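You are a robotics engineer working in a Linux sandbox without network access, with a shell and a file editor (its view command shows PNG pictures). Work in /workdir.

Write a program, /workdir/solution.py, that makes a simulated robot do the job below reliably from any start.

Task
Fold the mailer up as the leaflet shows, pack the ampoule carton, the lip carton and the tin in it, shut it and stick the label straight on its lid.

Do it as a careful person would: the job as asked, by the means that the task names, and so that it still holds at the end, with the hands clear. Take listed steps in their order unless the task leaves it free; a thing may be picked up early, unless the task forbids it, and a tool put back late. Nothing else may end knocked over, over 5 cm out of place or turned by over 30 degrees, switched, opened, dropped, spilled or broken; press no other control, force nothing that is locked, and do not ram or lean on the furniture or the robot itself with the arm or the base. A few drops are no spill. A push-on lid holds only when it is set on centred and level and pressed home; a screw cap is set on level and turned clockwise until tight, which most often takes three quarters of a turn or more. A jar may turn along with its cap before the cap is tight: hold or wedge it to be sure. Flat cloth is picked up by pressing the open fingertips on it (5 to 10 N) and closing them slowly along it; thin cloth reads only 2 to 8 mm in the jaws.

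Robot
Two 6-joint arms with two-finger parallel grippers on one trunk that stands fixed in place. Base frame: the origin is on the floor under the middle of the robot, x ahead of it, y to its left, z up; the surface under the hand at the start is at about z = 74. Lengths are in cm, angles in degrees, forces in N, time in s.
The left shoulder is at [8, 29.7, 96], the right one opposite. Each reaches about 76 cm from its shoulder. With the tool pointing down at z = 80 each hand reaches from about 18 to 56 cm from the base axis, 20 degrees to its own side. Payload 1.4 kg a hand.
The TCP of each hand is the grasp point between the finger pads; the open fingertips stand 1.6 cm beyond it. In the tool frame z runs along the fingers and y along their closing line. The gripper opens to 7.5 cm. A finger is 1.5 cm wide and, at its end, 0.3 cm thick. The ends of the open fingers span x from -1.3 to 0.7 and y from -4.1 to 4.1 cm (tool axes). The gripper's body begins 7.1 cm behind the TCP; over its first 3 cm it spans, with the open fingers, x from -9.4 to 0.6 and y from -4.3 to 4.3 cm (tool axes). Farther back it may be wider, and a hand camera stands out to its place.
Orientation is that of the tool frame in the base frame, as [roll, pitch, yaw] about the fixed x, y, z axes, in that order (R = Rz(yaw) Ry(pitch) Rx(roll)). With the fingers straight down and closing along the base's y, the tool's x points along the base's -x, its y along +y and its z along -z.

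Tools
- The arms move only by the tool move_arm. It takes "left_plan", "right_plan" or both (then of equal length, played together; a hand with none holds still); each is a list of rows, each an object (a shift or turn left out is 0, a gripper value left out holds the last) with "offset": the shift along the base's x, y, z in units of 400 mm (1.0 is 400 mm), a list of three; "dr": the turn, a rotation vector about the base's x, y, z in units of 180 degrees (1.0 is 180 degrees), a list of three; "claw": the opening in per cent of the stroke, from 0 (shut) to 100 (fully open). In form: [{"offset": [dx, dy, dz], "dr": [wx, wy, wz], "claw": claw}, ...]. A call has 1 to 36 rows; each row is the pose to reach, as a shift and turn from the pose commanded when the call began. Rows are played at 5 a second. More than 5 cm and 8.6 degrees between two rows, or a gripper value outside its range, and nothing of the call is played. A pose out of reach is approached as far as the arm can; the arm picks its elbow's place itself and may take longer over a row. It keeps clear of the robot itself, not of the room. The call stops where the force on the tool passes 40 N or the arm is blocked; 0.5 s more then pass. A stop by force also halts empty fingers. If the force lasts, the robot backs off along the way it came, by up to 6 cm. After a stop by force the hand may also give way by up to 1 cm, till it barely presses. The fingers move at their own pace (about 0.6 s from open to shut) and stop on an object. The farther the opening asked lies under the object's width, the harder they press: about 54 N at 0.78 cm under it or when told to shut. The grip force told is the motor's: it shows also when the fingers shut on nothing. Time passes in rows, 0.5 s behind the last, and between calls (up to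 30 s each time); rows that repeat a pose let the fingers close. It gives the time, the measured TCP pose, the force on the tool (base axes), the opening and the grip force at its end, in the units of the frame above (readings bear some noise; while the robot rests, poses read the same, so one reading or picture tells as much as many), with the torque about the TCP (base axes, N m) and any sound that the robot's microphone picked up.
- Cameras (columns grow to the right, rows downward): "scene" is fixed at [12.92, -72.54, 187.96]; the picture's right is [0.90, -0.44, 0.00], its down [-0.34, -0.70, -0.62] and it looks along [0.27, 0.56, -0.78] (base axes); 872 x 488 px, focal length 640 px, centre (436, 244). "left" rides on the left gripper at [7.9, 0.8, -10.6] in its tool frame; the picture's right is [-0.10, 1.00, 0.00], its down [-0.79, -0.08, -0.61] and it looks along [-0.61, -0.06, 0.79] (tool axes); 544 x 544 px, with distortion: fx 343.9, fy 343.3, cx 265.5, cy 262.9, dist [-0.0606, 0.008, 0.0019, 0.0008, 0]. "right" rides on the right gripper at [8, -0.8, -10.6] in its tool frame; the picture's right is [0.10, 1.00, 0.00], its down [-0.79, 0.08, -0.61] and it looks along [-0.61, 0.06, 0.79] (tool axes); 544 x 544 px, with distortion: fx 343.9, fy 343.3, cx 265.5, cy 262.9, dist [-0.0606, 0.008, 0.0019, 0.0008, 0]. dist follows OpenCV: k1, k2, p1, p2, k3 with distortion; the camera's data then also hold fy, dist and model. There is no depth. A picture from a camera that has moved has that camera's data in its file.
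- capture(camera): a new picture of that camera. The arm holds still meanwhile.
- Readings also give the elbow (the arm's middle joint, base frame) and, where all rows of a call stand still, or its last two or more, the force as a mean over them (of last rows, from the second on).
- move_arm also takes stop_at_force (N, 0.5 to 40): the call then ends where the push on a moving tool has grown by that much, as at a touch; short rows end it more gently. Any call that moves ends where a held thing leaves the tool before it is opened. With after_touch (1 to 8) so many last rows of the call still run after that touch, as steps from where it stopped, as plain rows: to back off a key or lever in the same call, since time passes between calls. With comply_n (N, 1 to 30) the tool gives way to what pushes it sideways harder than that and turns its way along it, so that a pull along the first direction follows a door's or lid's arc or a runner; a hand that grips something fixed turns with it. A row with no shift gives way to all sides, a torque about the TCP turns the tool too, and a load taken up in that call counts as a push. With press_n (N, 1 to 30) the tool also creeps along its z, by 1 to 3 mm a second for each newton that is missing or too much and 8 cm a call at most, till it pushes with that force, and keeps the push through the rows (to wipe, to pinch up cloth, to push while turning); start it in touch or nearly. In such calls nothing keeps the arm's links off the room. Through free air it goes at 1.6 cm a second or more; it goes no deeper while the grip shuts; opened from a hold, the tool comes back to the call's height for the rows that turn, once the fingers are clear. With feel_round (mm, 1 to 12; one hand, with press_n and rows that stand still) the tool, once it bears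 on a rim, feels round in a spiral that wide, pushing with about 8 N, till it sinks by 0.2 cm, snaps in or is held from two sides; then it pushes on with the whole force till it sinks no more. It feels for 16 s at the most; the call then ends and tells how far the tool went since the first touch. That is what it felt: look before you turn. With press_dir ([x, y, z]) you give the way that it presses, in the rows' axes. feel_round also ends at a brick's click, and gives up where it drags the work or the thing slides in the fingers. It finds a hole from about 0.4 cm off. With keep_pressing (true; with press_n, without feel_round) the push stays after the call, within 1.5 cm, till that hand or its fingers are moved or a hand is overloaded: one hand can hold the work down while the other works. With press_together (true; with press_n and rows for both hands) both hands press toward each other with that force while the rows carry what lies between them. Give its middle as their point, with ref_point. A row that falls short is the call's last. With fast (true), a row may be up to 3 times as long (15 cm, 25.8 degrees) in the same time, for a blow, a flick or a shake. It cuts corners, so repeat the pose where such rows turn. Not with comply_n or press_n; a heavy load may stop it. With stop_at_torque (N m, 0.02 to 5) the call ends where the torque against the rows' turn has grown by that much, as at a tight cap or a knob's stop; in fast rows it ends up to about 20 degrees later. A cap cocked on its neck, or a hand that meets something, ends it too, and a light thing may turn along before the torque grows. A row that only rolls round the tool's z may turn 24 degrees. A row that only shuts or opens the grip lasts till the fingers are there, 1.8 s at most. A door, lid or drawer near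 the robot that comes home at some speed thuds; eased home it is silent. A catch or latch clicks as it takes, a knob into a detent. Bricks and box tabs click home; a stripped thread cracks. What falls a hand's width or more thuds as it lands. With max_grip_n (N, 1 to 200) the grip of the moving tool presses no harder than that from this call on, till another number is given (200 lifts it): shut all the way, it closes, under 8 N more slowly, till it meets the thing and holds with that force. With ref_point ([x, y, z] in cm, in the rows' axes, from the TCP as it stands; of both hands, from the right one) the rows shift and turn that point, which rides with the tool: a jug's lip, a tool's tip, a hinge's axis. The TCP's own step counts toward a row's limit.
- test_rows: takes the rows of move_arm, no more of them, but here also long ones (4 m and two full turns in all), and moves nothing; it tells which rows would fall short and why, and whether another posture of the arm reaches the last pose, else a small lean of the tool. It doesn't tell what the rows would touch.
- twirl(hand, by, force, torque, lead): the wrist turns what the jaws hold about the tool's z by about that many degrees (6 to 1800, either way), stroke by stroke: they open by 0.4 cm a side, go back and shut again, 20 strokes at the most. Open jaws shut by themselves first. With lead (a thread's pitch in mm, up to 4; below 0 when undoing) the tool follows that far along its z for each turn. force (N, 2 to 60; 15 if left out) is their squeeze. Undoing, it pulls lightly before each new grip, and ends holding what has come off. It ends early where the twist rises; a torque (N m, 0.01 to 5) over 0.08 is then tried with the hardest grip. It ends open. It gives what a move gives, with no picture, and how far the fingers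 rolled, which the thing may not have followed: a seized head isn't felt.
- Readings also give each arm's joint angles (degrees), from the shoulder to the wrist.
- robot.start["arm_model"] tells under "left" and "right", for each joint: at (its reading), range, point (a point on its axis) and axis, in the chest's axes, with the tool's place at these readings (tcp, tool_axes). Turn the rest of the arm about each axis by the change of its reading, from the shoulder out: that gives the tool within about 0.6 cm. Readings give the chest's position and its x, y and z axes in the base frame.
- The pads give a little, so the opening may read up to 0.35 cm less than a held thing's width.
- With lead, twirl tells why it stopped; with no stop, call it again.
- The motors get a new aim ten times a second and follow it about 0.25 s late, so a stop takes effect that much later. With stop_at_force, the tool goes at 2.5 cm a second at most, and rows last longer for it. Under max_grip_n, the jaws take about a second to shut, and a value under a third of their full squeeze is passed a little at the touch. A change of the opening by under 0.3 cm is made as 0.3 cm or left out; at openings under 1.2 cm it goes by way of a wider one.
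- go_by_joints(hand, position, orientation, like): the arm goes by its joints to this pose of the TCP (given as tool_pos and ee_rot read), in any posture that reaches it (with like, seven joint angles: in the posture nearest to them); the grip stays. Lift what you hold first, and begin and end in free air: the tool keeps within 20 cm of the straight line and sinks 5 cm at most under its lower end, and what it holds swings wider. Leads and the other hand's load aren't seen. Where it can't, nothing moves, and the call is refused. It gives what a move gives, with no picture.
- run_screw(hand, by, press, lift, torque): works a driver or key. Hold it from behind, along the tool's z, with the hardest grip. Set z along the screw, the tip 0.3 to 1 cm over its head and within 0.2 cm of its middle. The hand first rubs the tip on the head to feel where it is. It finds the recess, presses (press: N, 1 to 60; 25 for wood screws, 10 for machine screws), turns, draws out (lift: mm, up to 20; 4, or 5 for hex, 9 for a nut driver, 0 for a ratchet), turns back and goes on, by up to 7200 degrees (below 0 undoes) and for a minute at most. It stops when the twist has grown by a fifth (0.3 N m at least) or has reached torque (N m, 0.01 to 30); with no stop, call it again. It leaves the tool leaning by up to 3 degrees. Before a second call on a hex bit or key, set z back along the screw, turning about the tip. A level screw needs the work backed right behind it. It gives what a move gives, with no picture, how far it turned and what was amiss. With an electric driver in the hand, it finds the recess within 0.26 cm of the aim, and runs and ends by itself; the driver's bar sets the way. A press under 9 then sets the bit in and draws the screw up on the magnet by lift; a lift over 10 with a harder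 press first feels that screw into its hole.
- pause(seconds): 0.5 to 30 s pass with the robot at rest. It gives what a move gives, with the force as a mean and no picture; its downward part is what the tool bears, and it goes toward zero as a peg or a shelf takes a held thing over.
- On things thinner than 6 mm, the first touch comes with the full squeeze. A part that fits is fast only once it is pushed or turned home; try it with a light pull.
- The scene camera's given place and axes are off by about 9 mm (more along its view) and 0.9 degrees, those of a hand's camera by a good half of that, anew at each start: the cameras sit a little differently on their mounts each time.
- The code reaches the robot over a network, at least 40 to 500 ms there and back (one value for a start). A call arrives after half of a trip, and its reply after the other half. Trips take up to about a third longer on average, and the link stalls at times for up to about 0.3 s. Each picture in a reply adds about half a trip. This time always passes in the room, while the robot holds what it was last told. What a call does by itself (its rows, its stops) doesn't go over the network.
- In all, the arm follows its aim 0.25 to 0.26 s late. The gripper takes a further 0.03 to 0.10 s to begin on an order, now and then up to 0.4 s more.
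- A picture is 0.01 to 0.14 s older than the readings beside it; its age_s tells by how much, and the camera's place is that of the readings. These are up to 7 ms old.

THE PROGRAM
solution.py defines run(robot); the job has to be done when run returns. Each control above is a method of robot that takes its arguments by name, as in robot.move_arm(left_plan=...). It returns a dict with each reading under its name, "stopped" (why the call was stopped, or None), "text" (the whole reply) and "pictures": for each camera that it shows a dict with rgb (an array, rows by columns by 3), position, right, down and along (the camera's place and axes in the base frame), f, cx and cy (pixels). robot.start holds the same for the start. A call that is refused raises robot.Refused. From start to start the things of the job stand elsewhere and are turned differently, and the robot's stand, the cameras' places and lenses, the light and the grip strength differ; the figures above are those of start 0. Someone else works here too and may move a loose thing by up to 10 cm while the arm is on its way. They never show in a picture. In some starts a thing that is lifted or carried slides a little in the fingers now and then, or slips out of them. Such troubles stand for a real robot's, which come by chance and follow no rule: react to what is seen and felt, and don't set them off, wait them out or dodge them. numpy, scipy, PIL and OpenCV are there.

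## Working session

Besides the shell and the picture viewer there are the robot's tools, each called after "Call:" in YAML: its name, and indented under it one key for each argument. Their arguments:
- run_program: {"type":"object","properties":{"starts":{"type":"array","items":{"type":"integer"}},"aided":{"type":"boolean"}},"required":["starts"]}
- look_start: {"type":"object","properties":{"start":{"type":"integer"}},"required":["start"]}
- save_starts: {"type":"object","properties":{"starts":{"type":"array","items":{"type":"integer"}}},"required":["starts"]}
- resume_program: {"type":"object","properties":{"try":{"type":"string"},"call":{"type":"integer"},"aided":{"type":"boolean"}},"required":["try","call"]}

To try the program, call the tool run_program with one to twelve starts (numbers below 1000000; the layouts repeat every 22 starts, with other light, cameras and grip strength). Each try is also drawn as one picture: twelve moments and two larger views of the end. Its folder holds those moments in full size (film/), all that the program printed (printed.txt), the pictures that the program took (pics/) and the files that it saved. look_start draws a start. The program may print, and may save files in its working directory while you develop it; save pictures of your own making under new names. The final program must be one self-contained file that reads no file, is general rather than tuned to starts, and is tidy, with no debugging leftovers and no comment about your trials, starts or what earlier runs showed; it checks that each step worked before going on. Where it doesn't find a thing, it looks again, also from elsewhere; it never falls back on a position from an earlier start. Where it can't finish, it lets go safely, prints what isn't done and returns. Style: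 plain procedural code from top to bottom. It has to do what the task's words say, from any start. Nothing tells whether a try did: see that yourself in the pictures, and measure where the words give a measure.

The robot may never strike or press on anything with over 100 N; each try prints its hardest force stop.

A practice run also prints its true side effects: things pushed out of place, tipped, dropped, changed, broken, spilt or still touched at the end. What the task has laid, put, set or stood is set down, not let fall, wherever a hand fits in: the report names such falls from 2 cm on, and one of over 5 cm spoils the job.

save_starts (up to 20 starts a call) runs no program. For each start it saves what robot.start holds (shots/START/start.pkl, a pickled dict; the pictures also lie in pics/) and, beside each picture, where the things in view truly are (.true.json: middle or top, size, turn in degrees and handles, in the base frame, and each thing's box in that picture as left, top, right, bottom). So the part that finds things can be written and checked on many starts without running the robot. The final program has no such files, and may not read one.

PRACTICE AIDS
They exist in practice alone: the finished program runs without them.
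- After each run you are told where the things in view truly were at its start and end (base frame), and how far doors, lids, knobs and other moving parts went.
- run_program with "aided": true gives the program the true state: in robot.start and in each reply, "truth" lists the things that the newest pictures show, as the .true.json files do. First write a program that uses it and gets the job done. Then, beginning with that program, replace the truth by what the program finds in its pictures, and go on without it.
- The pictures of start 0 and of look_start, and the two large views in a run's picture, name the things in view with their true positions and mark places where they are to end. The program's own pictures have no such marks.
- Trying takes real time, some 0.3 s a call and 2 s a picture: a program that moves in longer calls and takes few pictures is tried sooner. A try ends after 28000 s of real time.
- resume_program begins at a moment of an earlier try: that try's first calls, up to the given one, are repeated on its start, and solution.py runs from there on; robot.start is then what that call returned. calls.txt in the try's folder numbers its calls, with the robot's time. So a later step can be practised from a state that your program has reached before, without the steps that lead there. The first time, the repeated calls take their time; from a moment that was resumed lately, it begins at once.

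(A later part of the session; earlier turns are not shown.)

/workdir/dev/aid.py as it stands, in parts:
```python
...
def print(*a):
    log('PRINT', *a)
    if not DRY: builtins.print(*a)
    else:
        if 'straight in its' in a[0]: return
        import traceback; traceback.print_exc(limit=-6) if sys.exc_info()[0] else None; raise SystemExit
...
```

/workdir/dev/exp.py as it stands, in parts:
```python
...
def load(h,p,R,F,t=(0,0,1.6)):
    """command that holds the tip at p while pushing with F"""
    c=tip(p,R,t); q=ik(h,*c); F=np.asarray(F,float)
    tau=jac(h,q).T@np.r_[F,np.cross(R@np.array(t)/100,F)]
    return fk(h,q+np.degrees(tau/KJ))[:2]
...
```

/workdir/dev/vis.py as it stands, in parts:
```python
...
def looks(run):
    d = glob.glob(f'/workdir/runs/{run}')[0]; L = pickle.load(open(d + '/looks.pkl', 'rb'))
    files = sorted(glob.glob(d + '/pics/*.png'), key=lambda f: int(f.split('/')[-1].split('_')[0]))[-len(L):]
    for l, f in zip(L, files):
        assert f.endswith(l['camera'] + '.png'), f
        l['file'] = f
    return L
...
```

```bash
cd /workdir && cat src/35_look.py
```

```text
# ---------------------------------------------------------------- following the mailer

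# What is estimated together: the errors of both arms and the mailer's pose. S.doubt is its covariance.
PARTS = {'left': slice(0, 12), 'right': slice(12, 24), 'mailer': slice(24, 27)}
ARM_SPREAD = np.array([0.8, 0.8, 1.2, 3.5, 2, 3.5, 1.1, 0.8, 0.5, 0.6, 0.7, 0.4])
POSTURE_SPREAD = np.array([0.1, 0.1, 0.1, 0.22, 0.22, 0.22, 0, 0, 0])
STILL, NUDGED, MOVED = (0.12, 0.12, 0.3), (1, 1, 4), (8, 8, 25)


def picture(hand):
    return view_of(hand, S.robot.capture(camera=hand)['pictures'][hand])


def bearing(hand, read):
    """How the error of fingertips that read like this, and the mailer's pose, depend on what is estimated."""
    q, tips = joints_of(hand, [read]), as_true(hand, read)
    p, R = tip_poses(hand, q + 0.01 * np.eye(6), S.error[hand])
    slopes = np.zeros((9, 27))
    slopes[:6, PARTS[hand]] = np.c_[np.c_[p - tips.p, turn_between(tips.R, R)].T / 0.01, np.eye(6)]
    slopes[6:, PARTS['mailer']] = np.eye(3)
    return slopes


def first_doubt():
    """The joints may be off by degrees, but the resting fingertips only by millimetres."""
    doubt = np.diag(np.r_[ARM_SPREAD, ARM_SPREAD, MOVED] ** 2)
    slopes = np.vstack([bearing(hand, reading(hand))[:3] for hand in HANDS])
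    return doubt - doubt @ slopes.T @ np.linalg.solve(slopes @ doubt @ slopes.T + 0.35 ** 2 * np.eye(6), slopes @ doubt)


def best_fit(view, poses, guesses, spread):
    """Fits the mailer from each of these poses, and then from each guess at a fold."""
    place_camera(view)
    fit = SimpleNamespace(view=view, slopes=bearing(view.hand, view.read[view.hand]), all_doubt=S.doubt + np.diag(np.r_[np.zeros(24), spread] ** 2))
    fit.prior = fit.slopes @ fit.all_doubt @ fit.slopes.T + np.diag(POSTURE_SPREAD ** 2)
    doubt = np.diag(np.r_[np.zeros(9), [14 if name in guesses else 3 for name in NAMES[1:]]] ** 2)
    doubt[:9, :9] = fit.prior

    def tried(pose, folds, **options):
        result = fitted(view, np.r_[np.zeros(6), pose, [folds[name] for name in NAMES[1:]]], doubt, **options)
        return result.merit, pose, folds, result
    folds = {**S.folds, **{name: angles[0] for name, angles in guesses.items()}}
    if len(poses) > 3:
        rough = sorted((tried(pose, folds, scales=(45, 32, 22, 14, 9)) for pose in poses), key=lambda t: -t[0])
        poses = [result.state[6:9] for *_, result in rough[:3]]
    best = max((tried(pose, folds) for pose in poses), key=lambda t: t[0])
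    for name, angles in guesses.items():
        rival = max([best] + [tried(best[1], {**best[2], name: angle}) for angle in angles[1:]], key=lambda t: t[0])
        best = rival if rival[0] > best[0] + 0.012 else best
    vars(fit).update(vars(best[3]), pose=best[1], guessed=list(guesses))
    return fit


def learn(fit):
    """Takes a fit over into the estimates, if it explains its picture."""
    if fit.stray > 0.2 or fit.share < (0.3 if fit.stray > 0.05 else 0.15):
        return False
    gain = fit.all_doubt @ fit.slopes.T @ np.linalg.inv(fit.prior)
    change = gain @ (fit.state[:9] - np.r_[np.zeros(6), fit.pose])
    S.doubt = fit.all_doubt - gain @ (fit.prior - fit.doubt[:9, :9]) @ gain.T
    S.mailer = np.r_[fit.state[6:8], wrap(fit.state[8] + 90) - 90]
    for hand in HANDS:
        aim = as_read(hand, S.aim[hand])
        S.error[hand] = S.error[hand] + change[PARTS[hand]]
        S.aim[hand] = as_true(hand, aim)
    for name, angle, variance in zip(NAMES[1:], fit.state[9:], np.diag(fit.doubt)[9:]):
        if name in fit.guessed or variance < 2:
            S.folds[name] = angle
    place_camera(fit.view)
    return True


def look(hand, guesses=None, spread=NUDGED):
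    """Takes a picture and brings the mailer's pose and folds up to date.

    Guesses are angles that folds may have; the first holds unless the picture speaks for another.
    A picture that shows little of the mailer need only agree with what is known.
    """
    view = picture(hand)
    fit = best_fit(view, [S.mailer], guesses or {}, spread)
    if not learn(fit) and (guesses or fit.stray > 0.08 or len(view.edges) < 40):
        raise Failed('the mailer is not as expected')
    return view


# ---------------------------------------------------------------- finding the other things

# Length, width and height, in the order of packing.
GOODS = {'ampoule carton': (11.5, 5.2, 1.6), 'lip carton': (8.5, 4.6, 1.6), 'tin': (5.6, 5.6, 1.7)}
TRAY_FLOOR = 0.4
LABEL_HALF = np.array([3.0, 4.0])


def block(long, wide, low, high):
    return np.array([*product((-long / 2, long / 2), (-wide / 2, wide / 2), (low, high))])


LABEL_CORNERS = block(*2 * LABEL_HALF, -0.005, 0.005)


def patches(mask, least=150, thinnest=1):
    """The outlines of the patches in a mask, largest first."""
    mask = cv2.morphologyEx(cv2.morphologyEx(mask.astype(np.uint8), cv2.MORPH_OPEN, disc(1)), cv2.MORPH_CLOSE, disc(4))
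    cv2.drawContours(mask, cv2.findContours(mask, cv2.RETR_EXTERNAL, cv2.CHAIN_APPROX_NONE)[0], -1, 1, cv2.FILLED)
    contours = cv2.findContours(cv2.morphologyEx(mask, cv2.MORPH_OPEN, disc(thinnest)), cv2.RETR_EXTERNAL, cv2.CHAIN_APPROX_NONE)[0]
    return [c[:, 0].astype(float) for c in sorted(contours, key=cv2.contourArea, reverse=True) if cv2.contourArea(c) > least]


def outside_of(corners, pixels):
    """How many pixels each of these lies outside the convex hull of the corners."""
    hull = corners[cv2.convexHull(np.float32(corners), returnPoints=False)[:, 0]]
    normals = (np.roll(hull, -1, 0) - hull)[:, ::-1] * (1, -1)
    normals /= np.maximum(length(normals), 1e-9)[:, None]
    return (pixels @ normals.T - (hull * normals).sum(1)).max(1) + 0.5


def own_outline(view, patch):
    """The points of a patch's outline that may be a convex body's own, and not those of print, glare or what hides it."""
    return patch[(outside_of(patch, patch) > -2) & in_sight(view, patch)]


def misses_of(view, corners, pixels):
    """How many pixels each of these lies off a convex body's outline. The body's sides may be too dark to tell."""
    shown = projected(view, view.eye, corners)[0]
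    return np.maximum(outside_of(shown, pixels), 0) + np.minimum(outside_of(shown[1::2], pixels), 0)


def fitted_body(view, corners, patch):
    """The pose on the table of a convex body with this outline, and the share of a whole outline that bears it out.

    The corners are listed in pairs: one of the underside, and the one above it.
    """
    pixels, place = own_outline(view, patch), on_level(view, patch.mean(0)[None], corners[1, 2])[0]
    if len(pixels) < 30:
        return None, 0
    slack = max(2.2, 0.2 * view.f / length(place - view.eye[0]))

    def misses(pose):
        return misses_of(view, placed(pose, corners), pixels) * 2.2 / slack
    fits = [least_squares(misses, (*place[:2], yaw), x_scale=(1, 1, 10), loss='soft_l1', max_nfev=20) for yaw in (0, 45, 90, 135)]
    pose = least_squares(misses, min(fits, key=lambda fit: fit.cost).x, x_scale=(1, 1, 10), loss='cauchy', max_nfev=20).x
    whole = cv2.arcLength(cv2.convexHull(np.float32(projected(view, view.eye, placed(pose, corners))[0])), True)
    return pose, ((abs(misses(pose)) < 2.2).sum() - (misses(pose) > 5).sum()) / (0.9 * whole)


def find_label(views):
    """The label is a white rectangle at the feeder's height, with the dark feeder round it. It faces the robot."""
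    found = [(0.35, None)]
    inside, around = ([(u, v, FEEDER_TOP) for u, v in spots] for spots in (product((-2, 0, 2), (0, 2, 3)), product((-4.3, 4.3), (1, 3, 5.5))))
    for view in views:
        for patch in patches(view.colours['white'], 600, 6)[:8]:
            pose, share = fitted_body(view, LABEL_CORNERS + FEEDER_TOP * Z, patch)
            if share > 0.35:
                pose[2] = wrap(pose[2] + 90, 180) - 90
                light, dark = (np.median(at_pixels(view.bright, projected(view, view.eye, placed(pose, spots))[0])) for spots in (inside, around))
                if dark < 0.6 * light:
                    found.append((share, pose))
    pose = max(found, key=lambda pair: pair[0])[1]
    if pose is not None:
        S.places.update(label=pose, feeder=np.r_[placed(pose, (0, 4.3, 0))[:2], pose[2]])
    return pose is not None


def body_of(name, level):
    long, wide, high = GOODS[name]
    if long > wide:
        return block(long, wide, level, level + high)
    return np.array([(*np.multiply(cos_sin(angle), wide / 2), z) for angle in range(0, 360, 15) for z in (level, level + high)])


def find_good(views, name, level=TRAY_FLOOR):
    """The pose of one of the goods, told by its colour, or None. Glare may part it in two."""
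    found = [(None, 0.4)]
    for view in views:
        parts = patches(view.colours[name])[:2]
        found += [fitted_body(view, body_of(name, level), patch) for patch in parts + [np.vstack(parts) for _ in parts[1:]]]
    return max(found, key=lambda pair: pair[1])[0]


# ---------------------------------------------------------------- looking over the table

# The table as a grid of square centimetres.
TABLE_CELLS = np.stack(np.meshgrid(np.arange(10, 100), np.arange(-70, 70), [TABLE]), -1)[:, :, 0]
# Where the hands look from: place of the right hand, and its lean, forward tilt, yaw and spin.
LOOKOUTS = [((33, -33, 26), (0, 6, 0, 0)), ((32, -15, 26), (15, 5, 10, 0)), ((36, -15, 22), (15, 0, 0, 90))]
FURTHER_LOOKOUTS = [((36, -46, 26), (0, 12, 0, 0)), ((36, -22, 30), (-15, 22, 0, 0))]


def map_table(views):
    """Finds the table's front edge, the places where something stands on it, and the room round them."""
    cells = TABLE_CELLS.reshape(-1, 3)
    free, taken = np.zeros((2, len(cells)))
    for view in views:
        pixels, depth = projected(view, view.eye, cells)
        seen = in_sight(view, pixels) & (depth > 5)
        axes, _, seen_from = posed(np.r_[np.zeros(6), S.mailer, [S.folds[name] for name in NAMES[1:]]], view.eye[0])
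        hidden = np.isfinite(first_hit(axes, seen_from, cells - view.eye[0]))
        wood = at_pixels(view.colours['wood'], pixels)
        free += seen & wood
        taken += seen & ~wood & ~hidden
    free, taken = (image.reshape(TABLE_CELLS.shape[:2]) for image in (free, taken))
    ahead = TABLE_CELLS[0, :, 0]
    bare = (free > 3 * taken)[25:-25].sum(0) > 0.6 * (free + taken > 0)[25:-25].sum(0) + 5
    S.edge = ahead[bare.argmax()]
    clutter = cv2.morphologyEx(np.uint8((taken > 4 * free) & (ahead > S.edge + 1)), cv2.MORPH_OPEN, np.ones((3, 3), np.uint8))
    S.clutter = TABLE_CELLS[clutter > 0]
    S.room = cv2.distanceTransform(1 - clutter, cv2.DIST_L2, 5) - cv2.distanceTransform(clutter, cv2.DIST_L2, 5) - 0.5 + clutter


def room_at(points):
    return at_pixels(S.room, points[:, :2] - TABLE_CELLS[0, 0, :2])


def search_poses(view):
    """Poses round the middle of the card in a picture, in all turns."""
    height = mailer_points(S.folds)[:, 2].mean() - TABLE
    points = on_level(view, view.grid[view.on_card], height)
    middle = np.average(points, 0, length(points - view.eye[0]) ** 3)
    own = (mailer_points(S.folds).mean(0) - placed(S.mailer, np.zeros(3))) @ about(Z, S.mailer[2])
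    return [np.r_[(middle - about(Z, yaw) @ own)[:2], yaw] for yaw in range(0, 360, 15)]


def look_from(lookouts):
    views = []
    for (x, y, z), posture in lookouts:
        arrive({hand: at(hand, (-y, x, z), tool(*posture), FULL_GAP * (hand not in S.held), pose=(0, 0, -90)) for hand in HANDS})
        views += [picture(hand) for hand in HANDS]
    return views


def find_mailer(views, unsure=()):
    """Searches these views for the mailer, and for the angles of the folds that are unsure. Tells whether it was found."""
    found = False
    for view in sorted(views, key=lambda view: -len(view.edges)):
        place_camera(view)
        if len(view.edges) > 150:
            guesses = {name: (S.folds[name], *range(-30 if 'ear' in name else 0, 121, 30)) for name in unsure}
            fit = best_fit(view, [S.mailer], guesses, STILL if found else MOVED)
            if not found and fit.merit < 0.55:
                fit = max(fit, best_fit(view, search_poses(view), guesses, MOVED), key=lambda fit: fit.merit)
            found |= learn(fit)
    return found


def survey():
    """Looks over the table from several places. This also tells how far the hands and their cameras are off."""
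    S.views = []
    for lookouts in (LOOKOUTS, FURTHER_LOOKOUTS):
        S.views += look_from(lookouts)
        for hand in HANDS:
            if not S.mount[hand].any():
                errors = [error for error in (mount_error(view) for view in S.views if view.hand == hand) if error is not None]
                S.mount[hand] = np.median(errors, 0) if errors else S.mount[hand]
        found = find_mailer(S.views, S.unsure)
        for view in S.views:
            place_camera(view)
        if found and (find_label([view for view in S.views if view.hand == 'right']) or 'label' in S.places):
            return map_table(S.views)
    raise Failed('the label is not to be seen' if found else 'the mailer is not to be seen')
```

```bash
cd /workdir && sed -n 95,250p src/30_vision.py; cat src/70_run.py
```

```text
        for k in range(len(corners) - 1):
            normal = (pixels[k + 1] - pixels[k])[::-1] * (1, -1)
            points += [*np.linspace(corners[k], corners[k + 1], 8)[1:-1]]
            normals += [normal / length(normal) * np.sign(normal @ (pixels[k] - pixels.mean(0)))] * 6
    shade, best = np.log(view.bright), np.zeros(3)
    for step in (0.09, 0.02):
        shifts = best + step * np.array([*product(range(-14, 15), range(-14, 15), range(-16, 17, 2))]) @ eye[1].T
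        pixels = projected(view, eye, (points - shifts[:, None]).reshape(-1, 3))[0].reshape(len(shifts), -1, 2)
        outer, inner = (cv2.remap(shade, np.float32(pixels + side * np.array(normals)), None, cv2.INTER_LINEAR) for side in (2, -2))
        contrast = np.minimum((np.exp(outer - inner) - 1) / (np.exp(outer - inner) + 1), 0.9)
        best, found = shifts[contrast.mean(1).argmax()], contrast[contrast.mean(1).argmax()]
    return S.mount[view.hand] + best @ tips.R if np.percentile(found, 15) > 0.15 else None


def without_print(view):
    """The card in a picture, without the small patches of its colour that lie on white, as on the leaflet."""
    card = view.colours['card']
    count, labels = cv2.connectedComponents(card.astype(np.uint8))
    around = cv2.dilate(labels.astype(np.float32), disc(5)).astype(int)
    area, white, wood = (np.bincount(around[mask], minlength=count) for mask in (card, view.colours['white'], view.colours['wood']))
    return card & ((white <= wood) | (area > 0.3 * area.max()))[labels]


def add_card_marks(view):
    """Adds the card's edges (pixels and outward normals) and a grid of pixels that show card or bare table."""
    pink = smoothed(view.rgb @ np.float32([1, -2, 1]), 0.8)
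    scale = 125 / np.maximum(cv2.dilate(pink, disc(4)), 14)
    slopes = [cv2.Sobel(pink, cv2.CV_32F, *order) * scale for order in ((1, 0), (0, 1))]
    pixels = np.argwhere(cv2.Canny(*(slope.astype(np.int16) for slope in slopes), 60, 110, L2gradient=True))[::2, ::-1].astype(float)
    normals = -np.column_stack([at_pixels(slope, pixels) for slope in slopes])
    normals /= length(normals)[:, None]
    card = without_print(view)
    keep = at_pixels(card, pixels - 2 * normals) & at_pixels(card, pixels - 4 * normals) & in_sight(view, pixels)
    pixels, normals = pixels[keep], normals[keep]
    both = at_pixels(card, pixels + 3 * normals) & at_pixels(card, pixels + 6 * normals)
    view.edges, view.normals = np.vstack([pixels, pixels[both]]), np.vstack([normals, -normals[both]])
    grid = np.mgrid[4:card.shape[1]:8, 4:card.shape[0]:8].reshape(2, -1).T.astype(float)
    grid = grid[(at_pixels(card, grid) | at_pixels(view.colours['wood'], grid)) & in_sight(view, grid)]
    view.grid, view.on_card = grid, at_pixels(card, grid)


# ---------------------------------------------------------------- fitting the mailer to a picture

NAMES = list(PANELS)
CELL, CORNER = 0.05, np.array([-26, -14])


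def flat_map():
    """The flat blank as a map that holds the number of the panel at each place, or -1."""
    image = np.full((900, 1040), -1, np.int16)
    for number, outline in [*enumerate(panel.outline for panel in PANELS.values()), *((-1, slot) for slot in SLOTS)]:
        cv2.fillPoly(image, [np.round(8 * (outline - CORNER) / CELL).astype(np.int32)], number, shift=3)
    return image


FLAT_MAP = flat_map()


def panel_at(points):
    return at_pixels(FLAT_MAP, (points - CORNER) / CELL)


def rim_samples():
    """Points round the panels: panel, place, direction along the rim, and the panel beyond if it is a hinge."""
    rows = []
    for outline in [panel.outline for panel in PANELS.values()] + SLOTS:
        for a, b in zip(outline, np.roll(outline, -1, 0)):
            count = int(np.ceil(length(b - a) / 0.3))
            points = a + np.outer((np.arange(count) + 0.5) / count, b - a)
            for along in ((b - a) / length(b - a), (a - b) / length(b - a)):
                left = 0.09 * np.array([-along[1], along[0]])
                rows += [(inside, *p, *along, beyond) for p, inside, beyond in zip(points, panel_at(points + left), panel_at(points - left))
                         if inside >= 0 and inside != beyond]
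    rows = np.unique(np.round(rows, 3), axis=0)
    return SimpleNamespace(panel=rows[:, 0].astype(int), place=rows[:, 1:3], along=rows[:, 3:5], beyond=rows[:, 5].astype(int))


def hangs_on(name, root):
    return name == root or name is not None and hangs_on(PANELS[name].parent, root)


RIM = rim_samples()
CARRIED_BY = np.array([[hangs_on(name, root) for root in NAMES[1:]] for name in NAMES])
HINGES = np.array([[(*panel.hinge, 0), np.cross(panel.runs, Z)] for panel in PANELS.values()])


def posed(state, origin):
    """The panels' axes and origins, and the camera's place in each panel's frame. A state is the camera's error, the pose and the folds."""
    frames = panel_frames(dict(zip(NAMES[1:], state[9:])))
    axes = about(Z, state[8]) @ np.array([frames[name][0] for name in NAMES])
    origins = placed(state[6:9], [frames[name][1] for name in NAMES])
    return axes, origins, np.einsum('pij,pi->pj', axes, origin - origins)


def first_hit(axes, seen_from, rays):
    """After how many of its lengths each ray meets the card."""
    local = rays @ axes
    rise = np.where(abs(local[..., 2]) < 1e-6, 1e-6, local[..., 2])
    reach = (np.sign(seen_from[:, 2:]) * CARD / 2 - seen_from[:, 2:]) / rise
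    met = panel_at((seen_from[:, None, :2] + reach[..., None] * local[..., :2]).reshape(-1, 2)).reshape(reach.shape)
    return np.where((met == np.arange(len(NAMES))[:, None]) & (reach > 0), reach, np.inf).min(0)


def visible_rim(view, state):
    """The edges that the camera should see: pixels, outward normals, and how far they move outward with the state."""
    eye = eye_of(view, state)
    axes, origins, seen_from = posed(state, eye[0])
    face = np.sign(seen_from[:, 2])
    points = np.einsum('nij,nj->ni', axes[RIM.panel], np.c_[RIM.place, face[RIM.panel] * CARD / 2]) + origins[RIM.panel]
    pixels, depth = projected(view, eye, points)
    fold = state[8 + np.maximum(RIM.panel, RIM.beyond)]
    keep = (RIM.beyond < 0) | (abs(fold) > 25) & ((face[RIM.panel] * fold < 0) | (face[RIM.beyond] * fold < 0))
    keep &= (depth > 1.5) & (abs(pixels - view.centre) < 1.15 * view.centre).all(1)
    keep[keep] = first_hit(axes, seen_from, points[keep] - eye[0]) > 1 - 0.4 / depth[keep]
    points, pixels, depth, panel = points[keep], pixels[keep], depth[keep], RIM.panel[keep]
    outward = face[panel, None] * np.cross(np.einsum('nij,nj->ni', axes[panel, :, :2], RIM.along[keep]), eye[0] - points)
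    normals = outward @ eye[1][:, :2]
    slope = outward * (view.f / depth / length(normals))[:, None]

    def turning(pivots):
        return np.radians(np.cross(points - pivots, slope))
    hinge_points, hinge_axes = np.einsum('pij,pkj->kpi', axes, HINGES)[:, 1:]
    folding = np.einsum('pni,pi->np', turning((hinge_points + origins[1:])[:, None]), hinge_axes) * CARRIED_BY[panel]
    moves = np.c_[-slope, -turning(view.tips.p + state[:3]), slope[:, :2], turning(origins[0])[:, 2], folding]
    return pixels, normals / length(normals)[:, None], moves


def matched(view, state, scale):
    """For each edge in the picture: how far it lies outside its partner on the model, its weight, and the partner's moves."""
    pixels, normals, moves = visible_rim(view, state)
    if len(pixels) == 0 or len(view.edges) == 0:
        return np.zeros(0), np.zeros(0), np.zeros((0, len(state)))
    reach = 2.5 * scale + 6
    distance, partner = cKDTree(np.c_[pixels, reach * normals]).query(np.c_[view.edges, reach * view.normals])
    misses = ((view.edges - pixels[partner]) * normals[partner]).sum(1)
    return misses, 1 / (1 + (misses / scale) ** 2 + (distance / reach) ** 4) ** 2, moves[partner]


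def stray_share(view, state):
    """The card that is seen outside the model and the table that is seen inside it, as a share of the card seen."""
    eye = eye_of(view, state)
    axes, _, seen_from = posed(state, eye[0])
    covered = np.isfinite(first_hit(axes, seen_from, rays_of(view, eye, view.grid)))
    return (covered != view.on_card).sum() / max(view.on_card.sum(), 1)


def fitted(view, start, doubt, scales=(32, 32, 22, 16, 11, 8, 6, 4, 3, 2, 2)):
    """Moves the model's edges onto the picture's, from coarse to fine. Doubts are covariances."""
    state, held = start.copy(), np.linalg.inv(doubt)
    for scale in scales:
        misses, weights, moves = matched(view, state, scale)
        pull = moves.T * weights / (3 * scale) ** 2
        information = pull @ moves + held
        state += np.linalg.solve(information, pull @ misses + held @ (start - state))
    share, stray = weights.sum() / max(len(weights), 60), stray_share(view, state)
    return SimpleNamespace(state=state, doubt=np.linalg.inv(information), share=share, stray=stray, merit=share - stray)


# ---------------------------------------------------------------- the job

def set_up(robot):
    S.robot, S.reply, S.clicks, S.wariness, S.label_laid, S.label_pressed = robot, robot.start, 0, 0.0, False, False
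    S.aim, S.lead, S.held, S.places, S.unsure, S.packed, S.latched = {}, {}, {}, {}, [], [], set()
    S.error, S.mount, S.cast, S.load, S.bears_at = (dict.fromkeys(HANDS, value) for value in (NO_ERROR, np.zeros(3), np.zeros(2), NO_LOAD, 0))
    S.mailer, S.folds, S.clutter = np.zeros(3), dict.fromkeys(NAMES[1:], 0.0), np.zeros((0, 3))
    S.sent, S.doubt = {hand: reading(hand) for hand in HANDS}, first_doubt()
    for hand in HANDS:
        stay(hand)


def back_off():
    """Both hands stop pushing, let go of the mailer and draw back the way that has the most room."""
    gaps = {}
    for hand in HANDS:
        stay(hand)
        gap, S.bears_at[hand] = reading(hand).gap, 0
        if lost_good(hand) and not isinstance(S.held.get(hand), Hold):
            forget_load(hand)
        gaps[hand] = 0 if hand in S.held else min(gap + 1.8 * (gap > 0.01), FULL_GAP)
    move({hand: [S.aim[hand]._replace(gap=gaps[hand])] for hand in HANDS}, settle=3, max_grip_n=22 if S.held else 200)
    for hand in sorted(HANDS, key=lambda hand: -S.aim[hand].p[2]):
        here, cloud, other = S.aim[hand], obstacles(), standing(OTHER[hand])

        def crowding(shift):
            arm = swept(hand, [here, shifted(here, shift)])
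            return (np.maximum(2 - room_for(arm, cloud, other), 0) ** 2).mean() + 9 * max(-limit_margin(arm.q), 0)
        if here.p[2] < TABLE + 18:
            shifts = [up * Z - back * here.R[:, 2] for up, back in ((9, 0), (5, 5), (2, 9), (0, 10), (5, 0))]
            move({hand: [shifted(here, min(shifts, key=crowding))]}, cm=1.5)


def put_back():
    """What a hand still holds is set down where it was taken."""
    for hand in list(S.held):
        *open_ways, gripping, lifted = S.taken_along
        travel(hand, lifted)
        stroke(hand, [gripping])
        forget_load(hand)
        grip(hand, open_ways[-1].gap)
        stroke(hand, open_ways[::-1])


def see_through(take_step, look_first, most_failures):
    """Takes steps until none is left. After one that fails, the hands let go and the table is looked over anew."""
    failures, upset = 0, False
    for _ in range(18 + most_failures):
        try:
            if upset:
                back_off()
            if upset or look_first:
                survey()
            S.unsure, upset, look_first = [], False, False
            if not take_step():
                return
        except (Failed, S.robot.Refused) as failure:
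            failures, upset = failures + 1, True
            if failures > most_failures:
                raise Failed(failure)
            print(f'Trying again, as {failure}.')
    raise Failed('it took too many steps')


STAGES = [('folding the mailer', fold_next, True, 8), ('packing', pack_next, True, 8),
          ('shutting the lid', shut_next, False, 4), ('sticking the label on', label_next, False, 4)]


def run(robot):
    set_up(robot)
    for number, (_, *stage) in enumerate(STAGES):
        try:
            see_through(*stage)
        except Failed as failure:
            print(f'Stopped, as {failure}. Not done: {", ".join(what for what, *_ in STAGES[number:])}.')
            break
    try:
        back_off()
        put_back()
        arrive({hand: parked(hand, S.aim[hand].gap) for hand in HANDS})
    except (Failed, robot.Refused) as failure:
        print(f'The hands could not be drawn right back, as {failure}.')
```

```bash
cd /workdir && cat > dev/side.py <<'EOF'
import pickle, sys, glob, numpy as np, re
for d in sys.argv[1:]:
  for r in sorted(glob.glob(f'runs/{d}*')):
    try: L = pickle.load(open(r + '/looks.pkl', 'rb'))
    except Exception as e: print(r, e); continue
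    last = {}
    for l in L:
        for n in l['fresh']:
            t = l['truth'][n]
            if n.startswith('mailer') or 'centre' not in t or n in ('tin', 'lip carton', 'ampoule carton', 'label'): continue
            p = np.array([*t['centre'][:2], t.get('yaw', 0)])
            if n in last and (np.linalg.norm(p[:2] - last[n][1][:2]) > 0.8 or abs((p[2] - last[n][1][2] + 180) % 360 - 180) > 3):
                print(r[5:], n, 'calls', last[n][0], l['call'], last[n][1], '->', p)
            last[n] = (l['call'], p)
EOF
python3 dev/side.py 079 078; python3 - <<'EOF'
import pickle
L = pickle.load(open('/workdir/runs/079_start10/looks.pkl','rb'))
print(list(L[-1]['truth']))
EOF
```

```text
079_start10 label feeder calls 22 31 [ 46.1 -27.  -81. ] -> [  50.1  -26.9 -100. ]
079_start6 goods tray calls 20 169 [ 58.7  17.7 -83. ] -> [ 58.   20.2 -92. ]
078_start10 label feeder calls 22 31 [ 46.1 -27.  -81. ] -> [  50.3  -27.1 -104. ]
078_start11 goods tray calls 248 329 [ 41.2  38.  147. ] -> [ 41.2  39.  146. ]
078_start6 goods tray calls 41 354 [ 58.7  17.7 -83. ] -> [ 58.6  19.2 -88. ]
['mailer', 'ampoule carton', 'mailer inside', 'lip carton', 'tin', 'label', 'label feeder', 'mailer right front ear', 'mailer right inner wall', 'mailer right wall top', 'mailer right outer wall', 'goods tray', 'mailer right back ear', 'mailer front wall', 'mailer left lid wing', 'mailer tuck flap', 'mailer back wall', 'mailer right lid wing', 'mailer lid', 'mailer left back ear', 'mailer left front ear', 'mailer left outer wall', 'mailer left wall top', 'mailer left inner wall']
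```

```bash
cd /workdir && sed -n 8,50p runs/079_start10/log.txt | cut -c1-190; sed -n 8,34p runs/079_start6/log.txt | cut -c1-190; python3 - <<'EOF'
import pickle
L = pickle.load(open('/workdir/runs/079_start12/looks.pkl','rb'))
last=None
for l in L:
    if 'label feeder' in l['fresh']:
        t=l['truth']['label feeder']; 
        if (t['centre'],t['yaw'])!=last: print(l['call'], t['centre'], t['yaw'])
        last=(t['centre'],t['yaw'])
print(L[-1]['call'])
EOF
grep -n "^==" runs/079_start12/log.txt; cat dev/pic.py
```

```text
   fit l ok sh 0.70 st 0.01 n939 cam 0.1 0.7 M 41.5 9.6 -223 (d -0.0 -0.4 -1.3)
   fit r ok sh 0.81 st 0.01 n933 cam 0.8 3.6 M 41.6 9.6 -223 (d 0.1 -0.4 -1.2)
   fit l ok sh 0.57 st 0.04 n751 cam 0.2 0.8 M 41.4 9.9 -223 (d -0.1 -0.1 -0.6)
   fit r ok sh 0.86 st 0.00 n544 cam 0.1 0.4 M 41.3 9.9 -223 (d -0.2 -0.1 -0.9)
   fit r ok sh 0.86 st 0.01 n375 cam 0.0 0.4 M 41.3 9.9 -223 (d -0.2 -0.1 -0.7)
   label True [ 41.57 -27.78 -82.01] [ 41.8 -27.6 -81. ]
== 012_fold_front_wall t=16.9
  drag [  41.31    9.85 -222.66] -> [  33.5    12.25 -178.44] room [3.89 3.1  2.7  3.5  5.5 ]
#15 cap l 41.5,10.0,138 t0 
   fit l ok sh 0.77 st 0.01 n549 cam 0.0 0.0 M 41.6 10.1 -222 (d 0.1 0.1 -0.3)
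#16 cap r 41.5,10.0,138 t0 
   fit r ok sh 0.80 st 0.00 n474 cam 0.0 0.2 M 41.7 9.9 -223 (d 0.2 -0.1 -1.1)
#17 drag l tip -0.2 -13.1 1.4 err -0.2 0.0 -0.1 F -1 2 1 g0.0 | 41.5,10.0,138 t0 
#17 drag r tip -10.4 24.8 1.4 err 0.0 0.2 -0.2 F 2 1 3 g0.0 | 41.5,10.0,138 t0 
#18 drag l tip -0.2 -13.1 0.0 err -0.2 -0.0 -0.0 F 2 -1 6 g0.0 | 41.5,10.0,138 t0 
#18 drag r tip -10.4 24.8 0.1 err 0.0 0.3 0.1 F 1 -1 11 g0.0 | 41.5,10.0,138 t0 
#19 drag l tip -18.0 -4.6 1.0 err -0.2 0.1 -0.0 F -1 2 -3 g0.0 | 32.6,10.8,176 t0 
#19 drag r tip -17.0 13.1 1.0 err 0.0 0.2 -0.1 F 2 4 -2 g0.0 | 32.6,10.8,176 t0 
#20 drag l tip 0.1 -13.3 10.1 err 0.1 -0.2 0.1 F -1 1 -3 g0.0 | 32.6,10.8,176 t0 
#20 drag r tip -10.4 24.7 10.0 err 0.0 0.1 -0.0 F -2 -1 -1 g0.0 | 32.6,10.8,176 t0 
#21 cap l 32.6,10.8,176 t0 
#22 cap r 32.6,10.8,176 t0 
   fit r ok sh 0.68 st 0.01 n731 cam 0.1 0.1 M 33.1 11.1 -185 (d 0.5 0.3 -0.7)
   fit l ok sh 0.70 st 0.01 n442 cam 0.2 0.0 M 32.7 10.8 -184 (d 0.1 0.0 0.1)
  drag [  32.71   10.85 -183.9 ] -> [  34.05   11.98 -136.95] room [3.89 4.5  4.89 5.29 5.7 ]
  choose drag r {'lean': -3, 'forward': -3, 'yaw': 70} cost 18.5 margin 11 q3 80 strain 9 room -0.1 (0.8s) cloud -0.1 ball 33 row 14/21 at [-11.  31.   8.] table 8.0 beam 0.1 arm 10.2
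#25 cap l 32.6,10.8,176 t0 
   fit l ok sh 0.66 st 0.06 n592 cam 0.1 0.0 M 32.6 10.7 -184 (d -0.0 -0.1 -0.2)
#26 cap r 32.6,10.8,176 t0 
   fit r ok sh 0.68 st 0.04 n401 cam 0.0 0.2 M 32.4 10.8 -184 (d -0.2 0.0 0.1)
#27 drag l tip -0.2 -13.0 1.3 err -0.2 0.1 -0.3 F 2 -1 1 g0.0 | 32.6,10.8,176 t0 
#27 drag r tip 10.7 24.6 1.4 err 0.3 0.1 -0.1 F 1 1 2 g0.0 | 32.6,10.8,176 t0 
#28 drag l tip -0.4 -13.1 -0.1 err -0.4 -0.0 -0.2 F 1 -1 7 g0.0 | 32.6,10.8,176 t0 
#28 drag r tip 10.6 24.7 0.1 err 0.1 0.2 0.1 F 4 3 13 g0.0 | 32.6,10.8,176 t0 
#29 drag l tip -8.2 -10.0 1.1 err 0.3 -0.3 0.0 F -1 1 -3 g0.0 | 31.7,11.3,-149 t0 
#29 drag r tip -7.6 22.8 1.3 err 6.2 0.4 0.3 F 12 -3 1 g0.0 | 31.7,11.3,-149 t0 
#30 drag l tip 0.2 -13.3 10.1 err 0.2 -0.2 0.1 F -0 -1 -3 g0.0 | 31.7,11.3,-149 t0 
#30 drag r tip 10.4 24.6 10.4 err -0.0 0.1 0.3 F 2 -2 -1 g0.0 | 31.7,11.3,-149 t0 
#31 cap l 31.7,11.3,-149 t0 
#32 cap r 31.7,11.3,-149 t0 
   fit l ok sh 0.69 st 0.02 n587 cam 0.1 0.2 M 31.6 11.2 -149 (d -0.1 -0.1 -0.2)
   fit r ok sh 0.84 st 0.00 n388 cam 0.0 0.0 M 31.6 11.3 -149 (d -0.1 -0.0 -0.1)
  drag [  31.62   11.28 -149.13] -> [  32.87    8.04 -119.57] room [4.5 4.7 5.5 5.7 4.5]
   fit r ok sh 0.83 st 0.02 n725 cam 0.0 1.8 M 48.8 -20.2 -47 (d -0.2 -0.9 -0.7)
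   fit l ok sh 0.67 st 0.01 n697 cam 0.9 3.0 M 48.7 -19.9 -47 (d -0.3 -0.6 -0.6)
   fit r ok sh 0.70 st 0.02 n696 cam 0.1 0.2 M 48.9 -20.1 -46 (d -0.1 -0.8 -0.4)
   fit l ok sh 0.75 st 0.01 n598 cam 0.2 0.7 M 49.0 -19.9 -46 (d 0.0 -0.6 -0.1)
   fit l ok sh 0.88 st 0.00 n162 cam 0.0 0.6 M 49.0 -19.7 -46 (d 0.0 -0.4 -0.1)
   label False None [ 56.7 -49.5 -88. ]
#15 cap l 49.0,-19.3,-46 t0 
#16 cap r 49.0,-19.3,-46 t0 
#19 cap l 49.0,-19.3,-46 t0 
#20 cap r 49.0,-19.3,-46 t0 
   fit r ok sh 0.78 st 0.01 n850 cam 0.0 0.0 M 48.8 -19.6 -46 (d -0.2 -0.3 -0.0)
   fit r ok sh 0.83 st 0.02 n725 cam 0.1 0.1 M 48.8 -19.7 -46 (d -0.2 -0.4 -0.2)
   fit l ok sh 0.67 st 0.01 n697 cam 0.0 0.3 M 48.7 -19.8 -46 (d -0.3 -0.5 -0.2)
   fit r ok sh 0.70 st 0.02 n696 cam 0.1 0.1 M 48.9 -19.8 -46 (d -0.1 -0.5 -0.1)
   fit r ok sh 0.75 st 0.01 n694 cam 0.1 0.6 M 49.1 -19.8 -46 (d 0.1 -0.5 0.1)
   fit l ok sh 0.76 st 0.01 n598 cam 0.1 0.2 M 49.1 -19.7 -46 (d 0.1 -0.4 0.1)
   fit r ok sh 0.88 st 0.00 n407 cam 0.0 0.2 M 49.1 -19.7 -46 (d 0.1 -0.4 -0.0)
   fit l ok sh 0.81 st 0.01 n190 cam 0.1 0.4 M 49.2 -19.5 -46 (d 0.2 -0.2 0.1)
   fit l ok sh 0.91 st 0.00 n162 cam 0.0 0.1 M 49.2 -19.5 -46 (d 0.2 -0.2 0.1)
   fit l BAD sh 0.16 st 0.62 n152 cam 0.0 0.2 M 49.2 -19.4 -46 (d 0.2 -0.1 0.1)
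   label True [ 57.26 -49.84 -86.22] [ 56.7 -49.5 -88. ]
== 020_fold_front_wall t=34.0
  drag [ 49.2  -19.48 -45.91] -> [ 38.  -9. -90.] room [4.5 3.5 3.5 2.5 1.5]
#23 cap l 49.0,-19.3,-46 t0 
   fit l ok sh 0.67 st 0.02 n705 cam 0.1 0.2 M 49.0 -19.9 -46 (d -0.0 -0.6 0.2)
#24 cap r 49.0,-19.3,-46 t0 
   fit r ok sh 0.56 st 0.02 n536 cam 0.1 0.1 M 49.7 -19.4 -46 (d 0.7 -0.1 0.2)
3 [60.0, -27.9, 77.7] -79.0
312
14:== 012_fold_front_wall t=18.8
69:== 051_fold_front_ear_right t=89.4
104:== 084_fold_front_ear_left t=130.3
136:== 114_fold_back_ear_right t=165.4
168:== 142_fold_back_ear_left t=212.8
187:== 159_build_left_wall t=242.4
258:== 225_build_right_wall t=360.5
349:== 309_take_good_ampoule_carton t=505.9
357:== 316_lay_good_left_ampoule_carton t=520.3
#!/usr/bin/env python3
"""pic.py run call call ... -> v/a.png"""
import sys,glob,pickle
from PIL import Image, ImageDraw
d=sorted(glob.glob('/workdir/runs/'+sys.argv[1]))[-1]
L=pickle.load(open(d+'/looks.pkl','rb'))
fs=sorted(glob.glob(d+'/pics/*.png'))
fs=[f for f in fs if not f.split('/')[-1].startswith('000_')][-len(L):]
want=[int(a) for a in sys.argv[2:]]
sel=[(l['call'],f) for l,f in zip(L,fs) if l['call'] in want]
n=min(len(sel),3) if len(sel)!=4 else 2
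o=Image.new('RGB',(544*n,544*((len(sel)+n-1)//n)))
for i,(c,f) in enumerate(sel):
    im=Image.open(f).convert('RGB'); ImageDraw.Draw(im).text((4,4),str(c)+' '+f.split('/')[-1],fill=(255,255,0)); o.paste(im,(544*(i%n),544*(i//n)))
o.save('/workdir/v/a.png'); print(len(L),len(fs),[c for c,f in sel])
```

```bash
cd /workdir && python3 - <<'EOF'
import pickle
for s,names in ((12,['label feeder','label']),(6,['goods tray','tin','lip carton','ampoule carton'])):
  L = pickle.load(open(f'/workdir/runs/079_start{s}/looks.pkl','rb'))
  for n in names:
    out=[];last=None
    for l in L:
        if n in l['fresh']:
            t=l['truth'][n]; k=(t['centre'][:2],t['yaw'])
            if k!=last: out.append([l['call'],l['call'],k])
            else: out[-1][1]=l['call']
            last=k
    print(s,n,out)
EOF
grep -nE "^==|choose|TRAVEL|  room|  drag" runs/079_start6/log.txt | cut -c1-230 | head -30; grep -nE "choose|TRAVEL|  room|  drag" runs/079_start12/log.txt | cut -c1-230
```

```text
12 label feeder [[3, 163, ([60.0, -27.9], -79.0)]]
12 label [[3, 137, ([55.8, -28.7], -79.0)], [141, 312, ([55.1, -28.9], -93.0)]]
6 goods tray [[3, 20, ([58.7, 17.7], -83.0)], [169, 340, ([58.0, 20.2], -92.0)]]
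6 tin [[3, 124, ([55.5, 17.3], -83.0)], [132, 139, ([54.8, 20.2], -92.0)], [144, 340, ([54.8, 20.3], -92.0)]]
6 lip carton [[3, 124, ([48.3, 16.4], -81.0)], [132, 139, ([47.5, 20.4], -90.0)], [144, 340, ([47.5, 20.5], -90.0)]]
6 ampoule carton [[3, 124, ([66.1, 18.6], -81.0)], [132, 340, ([65.5, 19.9], -90.0)]]
29:== 020_fold_front_wall t=34.0
30:  drag [ 49.2  -19.48 -45.91] -> [ 38.  -9. -90.] room [4.5 3.5 3.5 2.5 1.5]
67:== 050_fold_front_ear_right t=98.6
110:== 091_fold_front_ear_left t=153.0
142:== 121_fold_back_ear_right t=189.7
172:== 149_fold_back_ear_left t=241.4
191:== 166_build_left_wall t=272.5
216:  room unfit_for_left_wall [ 41.57 -10.87 -81.5 ] -> [ 40.58 -15.13 -90.05] unfit 5.0 (1 s)
276:== 245_build_right_wall t=412.8
300:  room unfit_for_right_wall [ 40.34 -15.71 -92.58] -> [ 41.56  -3.09 -89.87] unfit 0.0 (2 s)
372:== 337_take_good_ampoule_carton t=577.5
380:== 344_lay_good_left_ampoule_carton t=592.8
15:  drag [ 47.24   3.54 -50.99] -> [ 39.75   4.75 -70.49] room [3.5  3.89 5.1  6.09 6.89]
32:  drag [ 38.63   4.9  -72.21] -> [ 41.78  -4.1  -90.  ] room [6.09 5.9  5.7  6.5  3.5 ]
148:  choose fold_back_ear r {'R': 2, 'leans': (25, 35)} cost 33.2 margin 57 q3 106 strain 4 room -0.5 (0.2s) cloud -0.5 ball 45 row 2/21 at [21. 10.  7.] table 5.6 beam 16.6
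149:  choose pry_up r {'R': 2} cost 11.1 margin 59 q3 99 strain 12 room 0.1 (0.1s) cloud 0.1 ball 46 row 5/14 at [19. 10.  8.] table 6.7 beam 16.2
201:  room unfit_for_left_wall [ 40.05  -5.98 -89.57] -> [ 40.05  -5.98 -89.57] unfit 0.9 (1 s)
285:  room unfit_for_right_wall [ 40.18  -6.37 -91.71] -> [ 40.33  -4.75 -89.49] unfit 0.2 (2 s)
286:  choose hold_down l {'place': (3, 0), 'lean': 10, 'forward': 10, 'turn': (0, 90)} cost 3.2 margin 39 q3 76 strain 14 room 0.7 (2.1s) cloud 0.7 ball 19 row 4/8 at [ 4.  6. 19.] table 8.3 beam 14.7 arm 8.8
```

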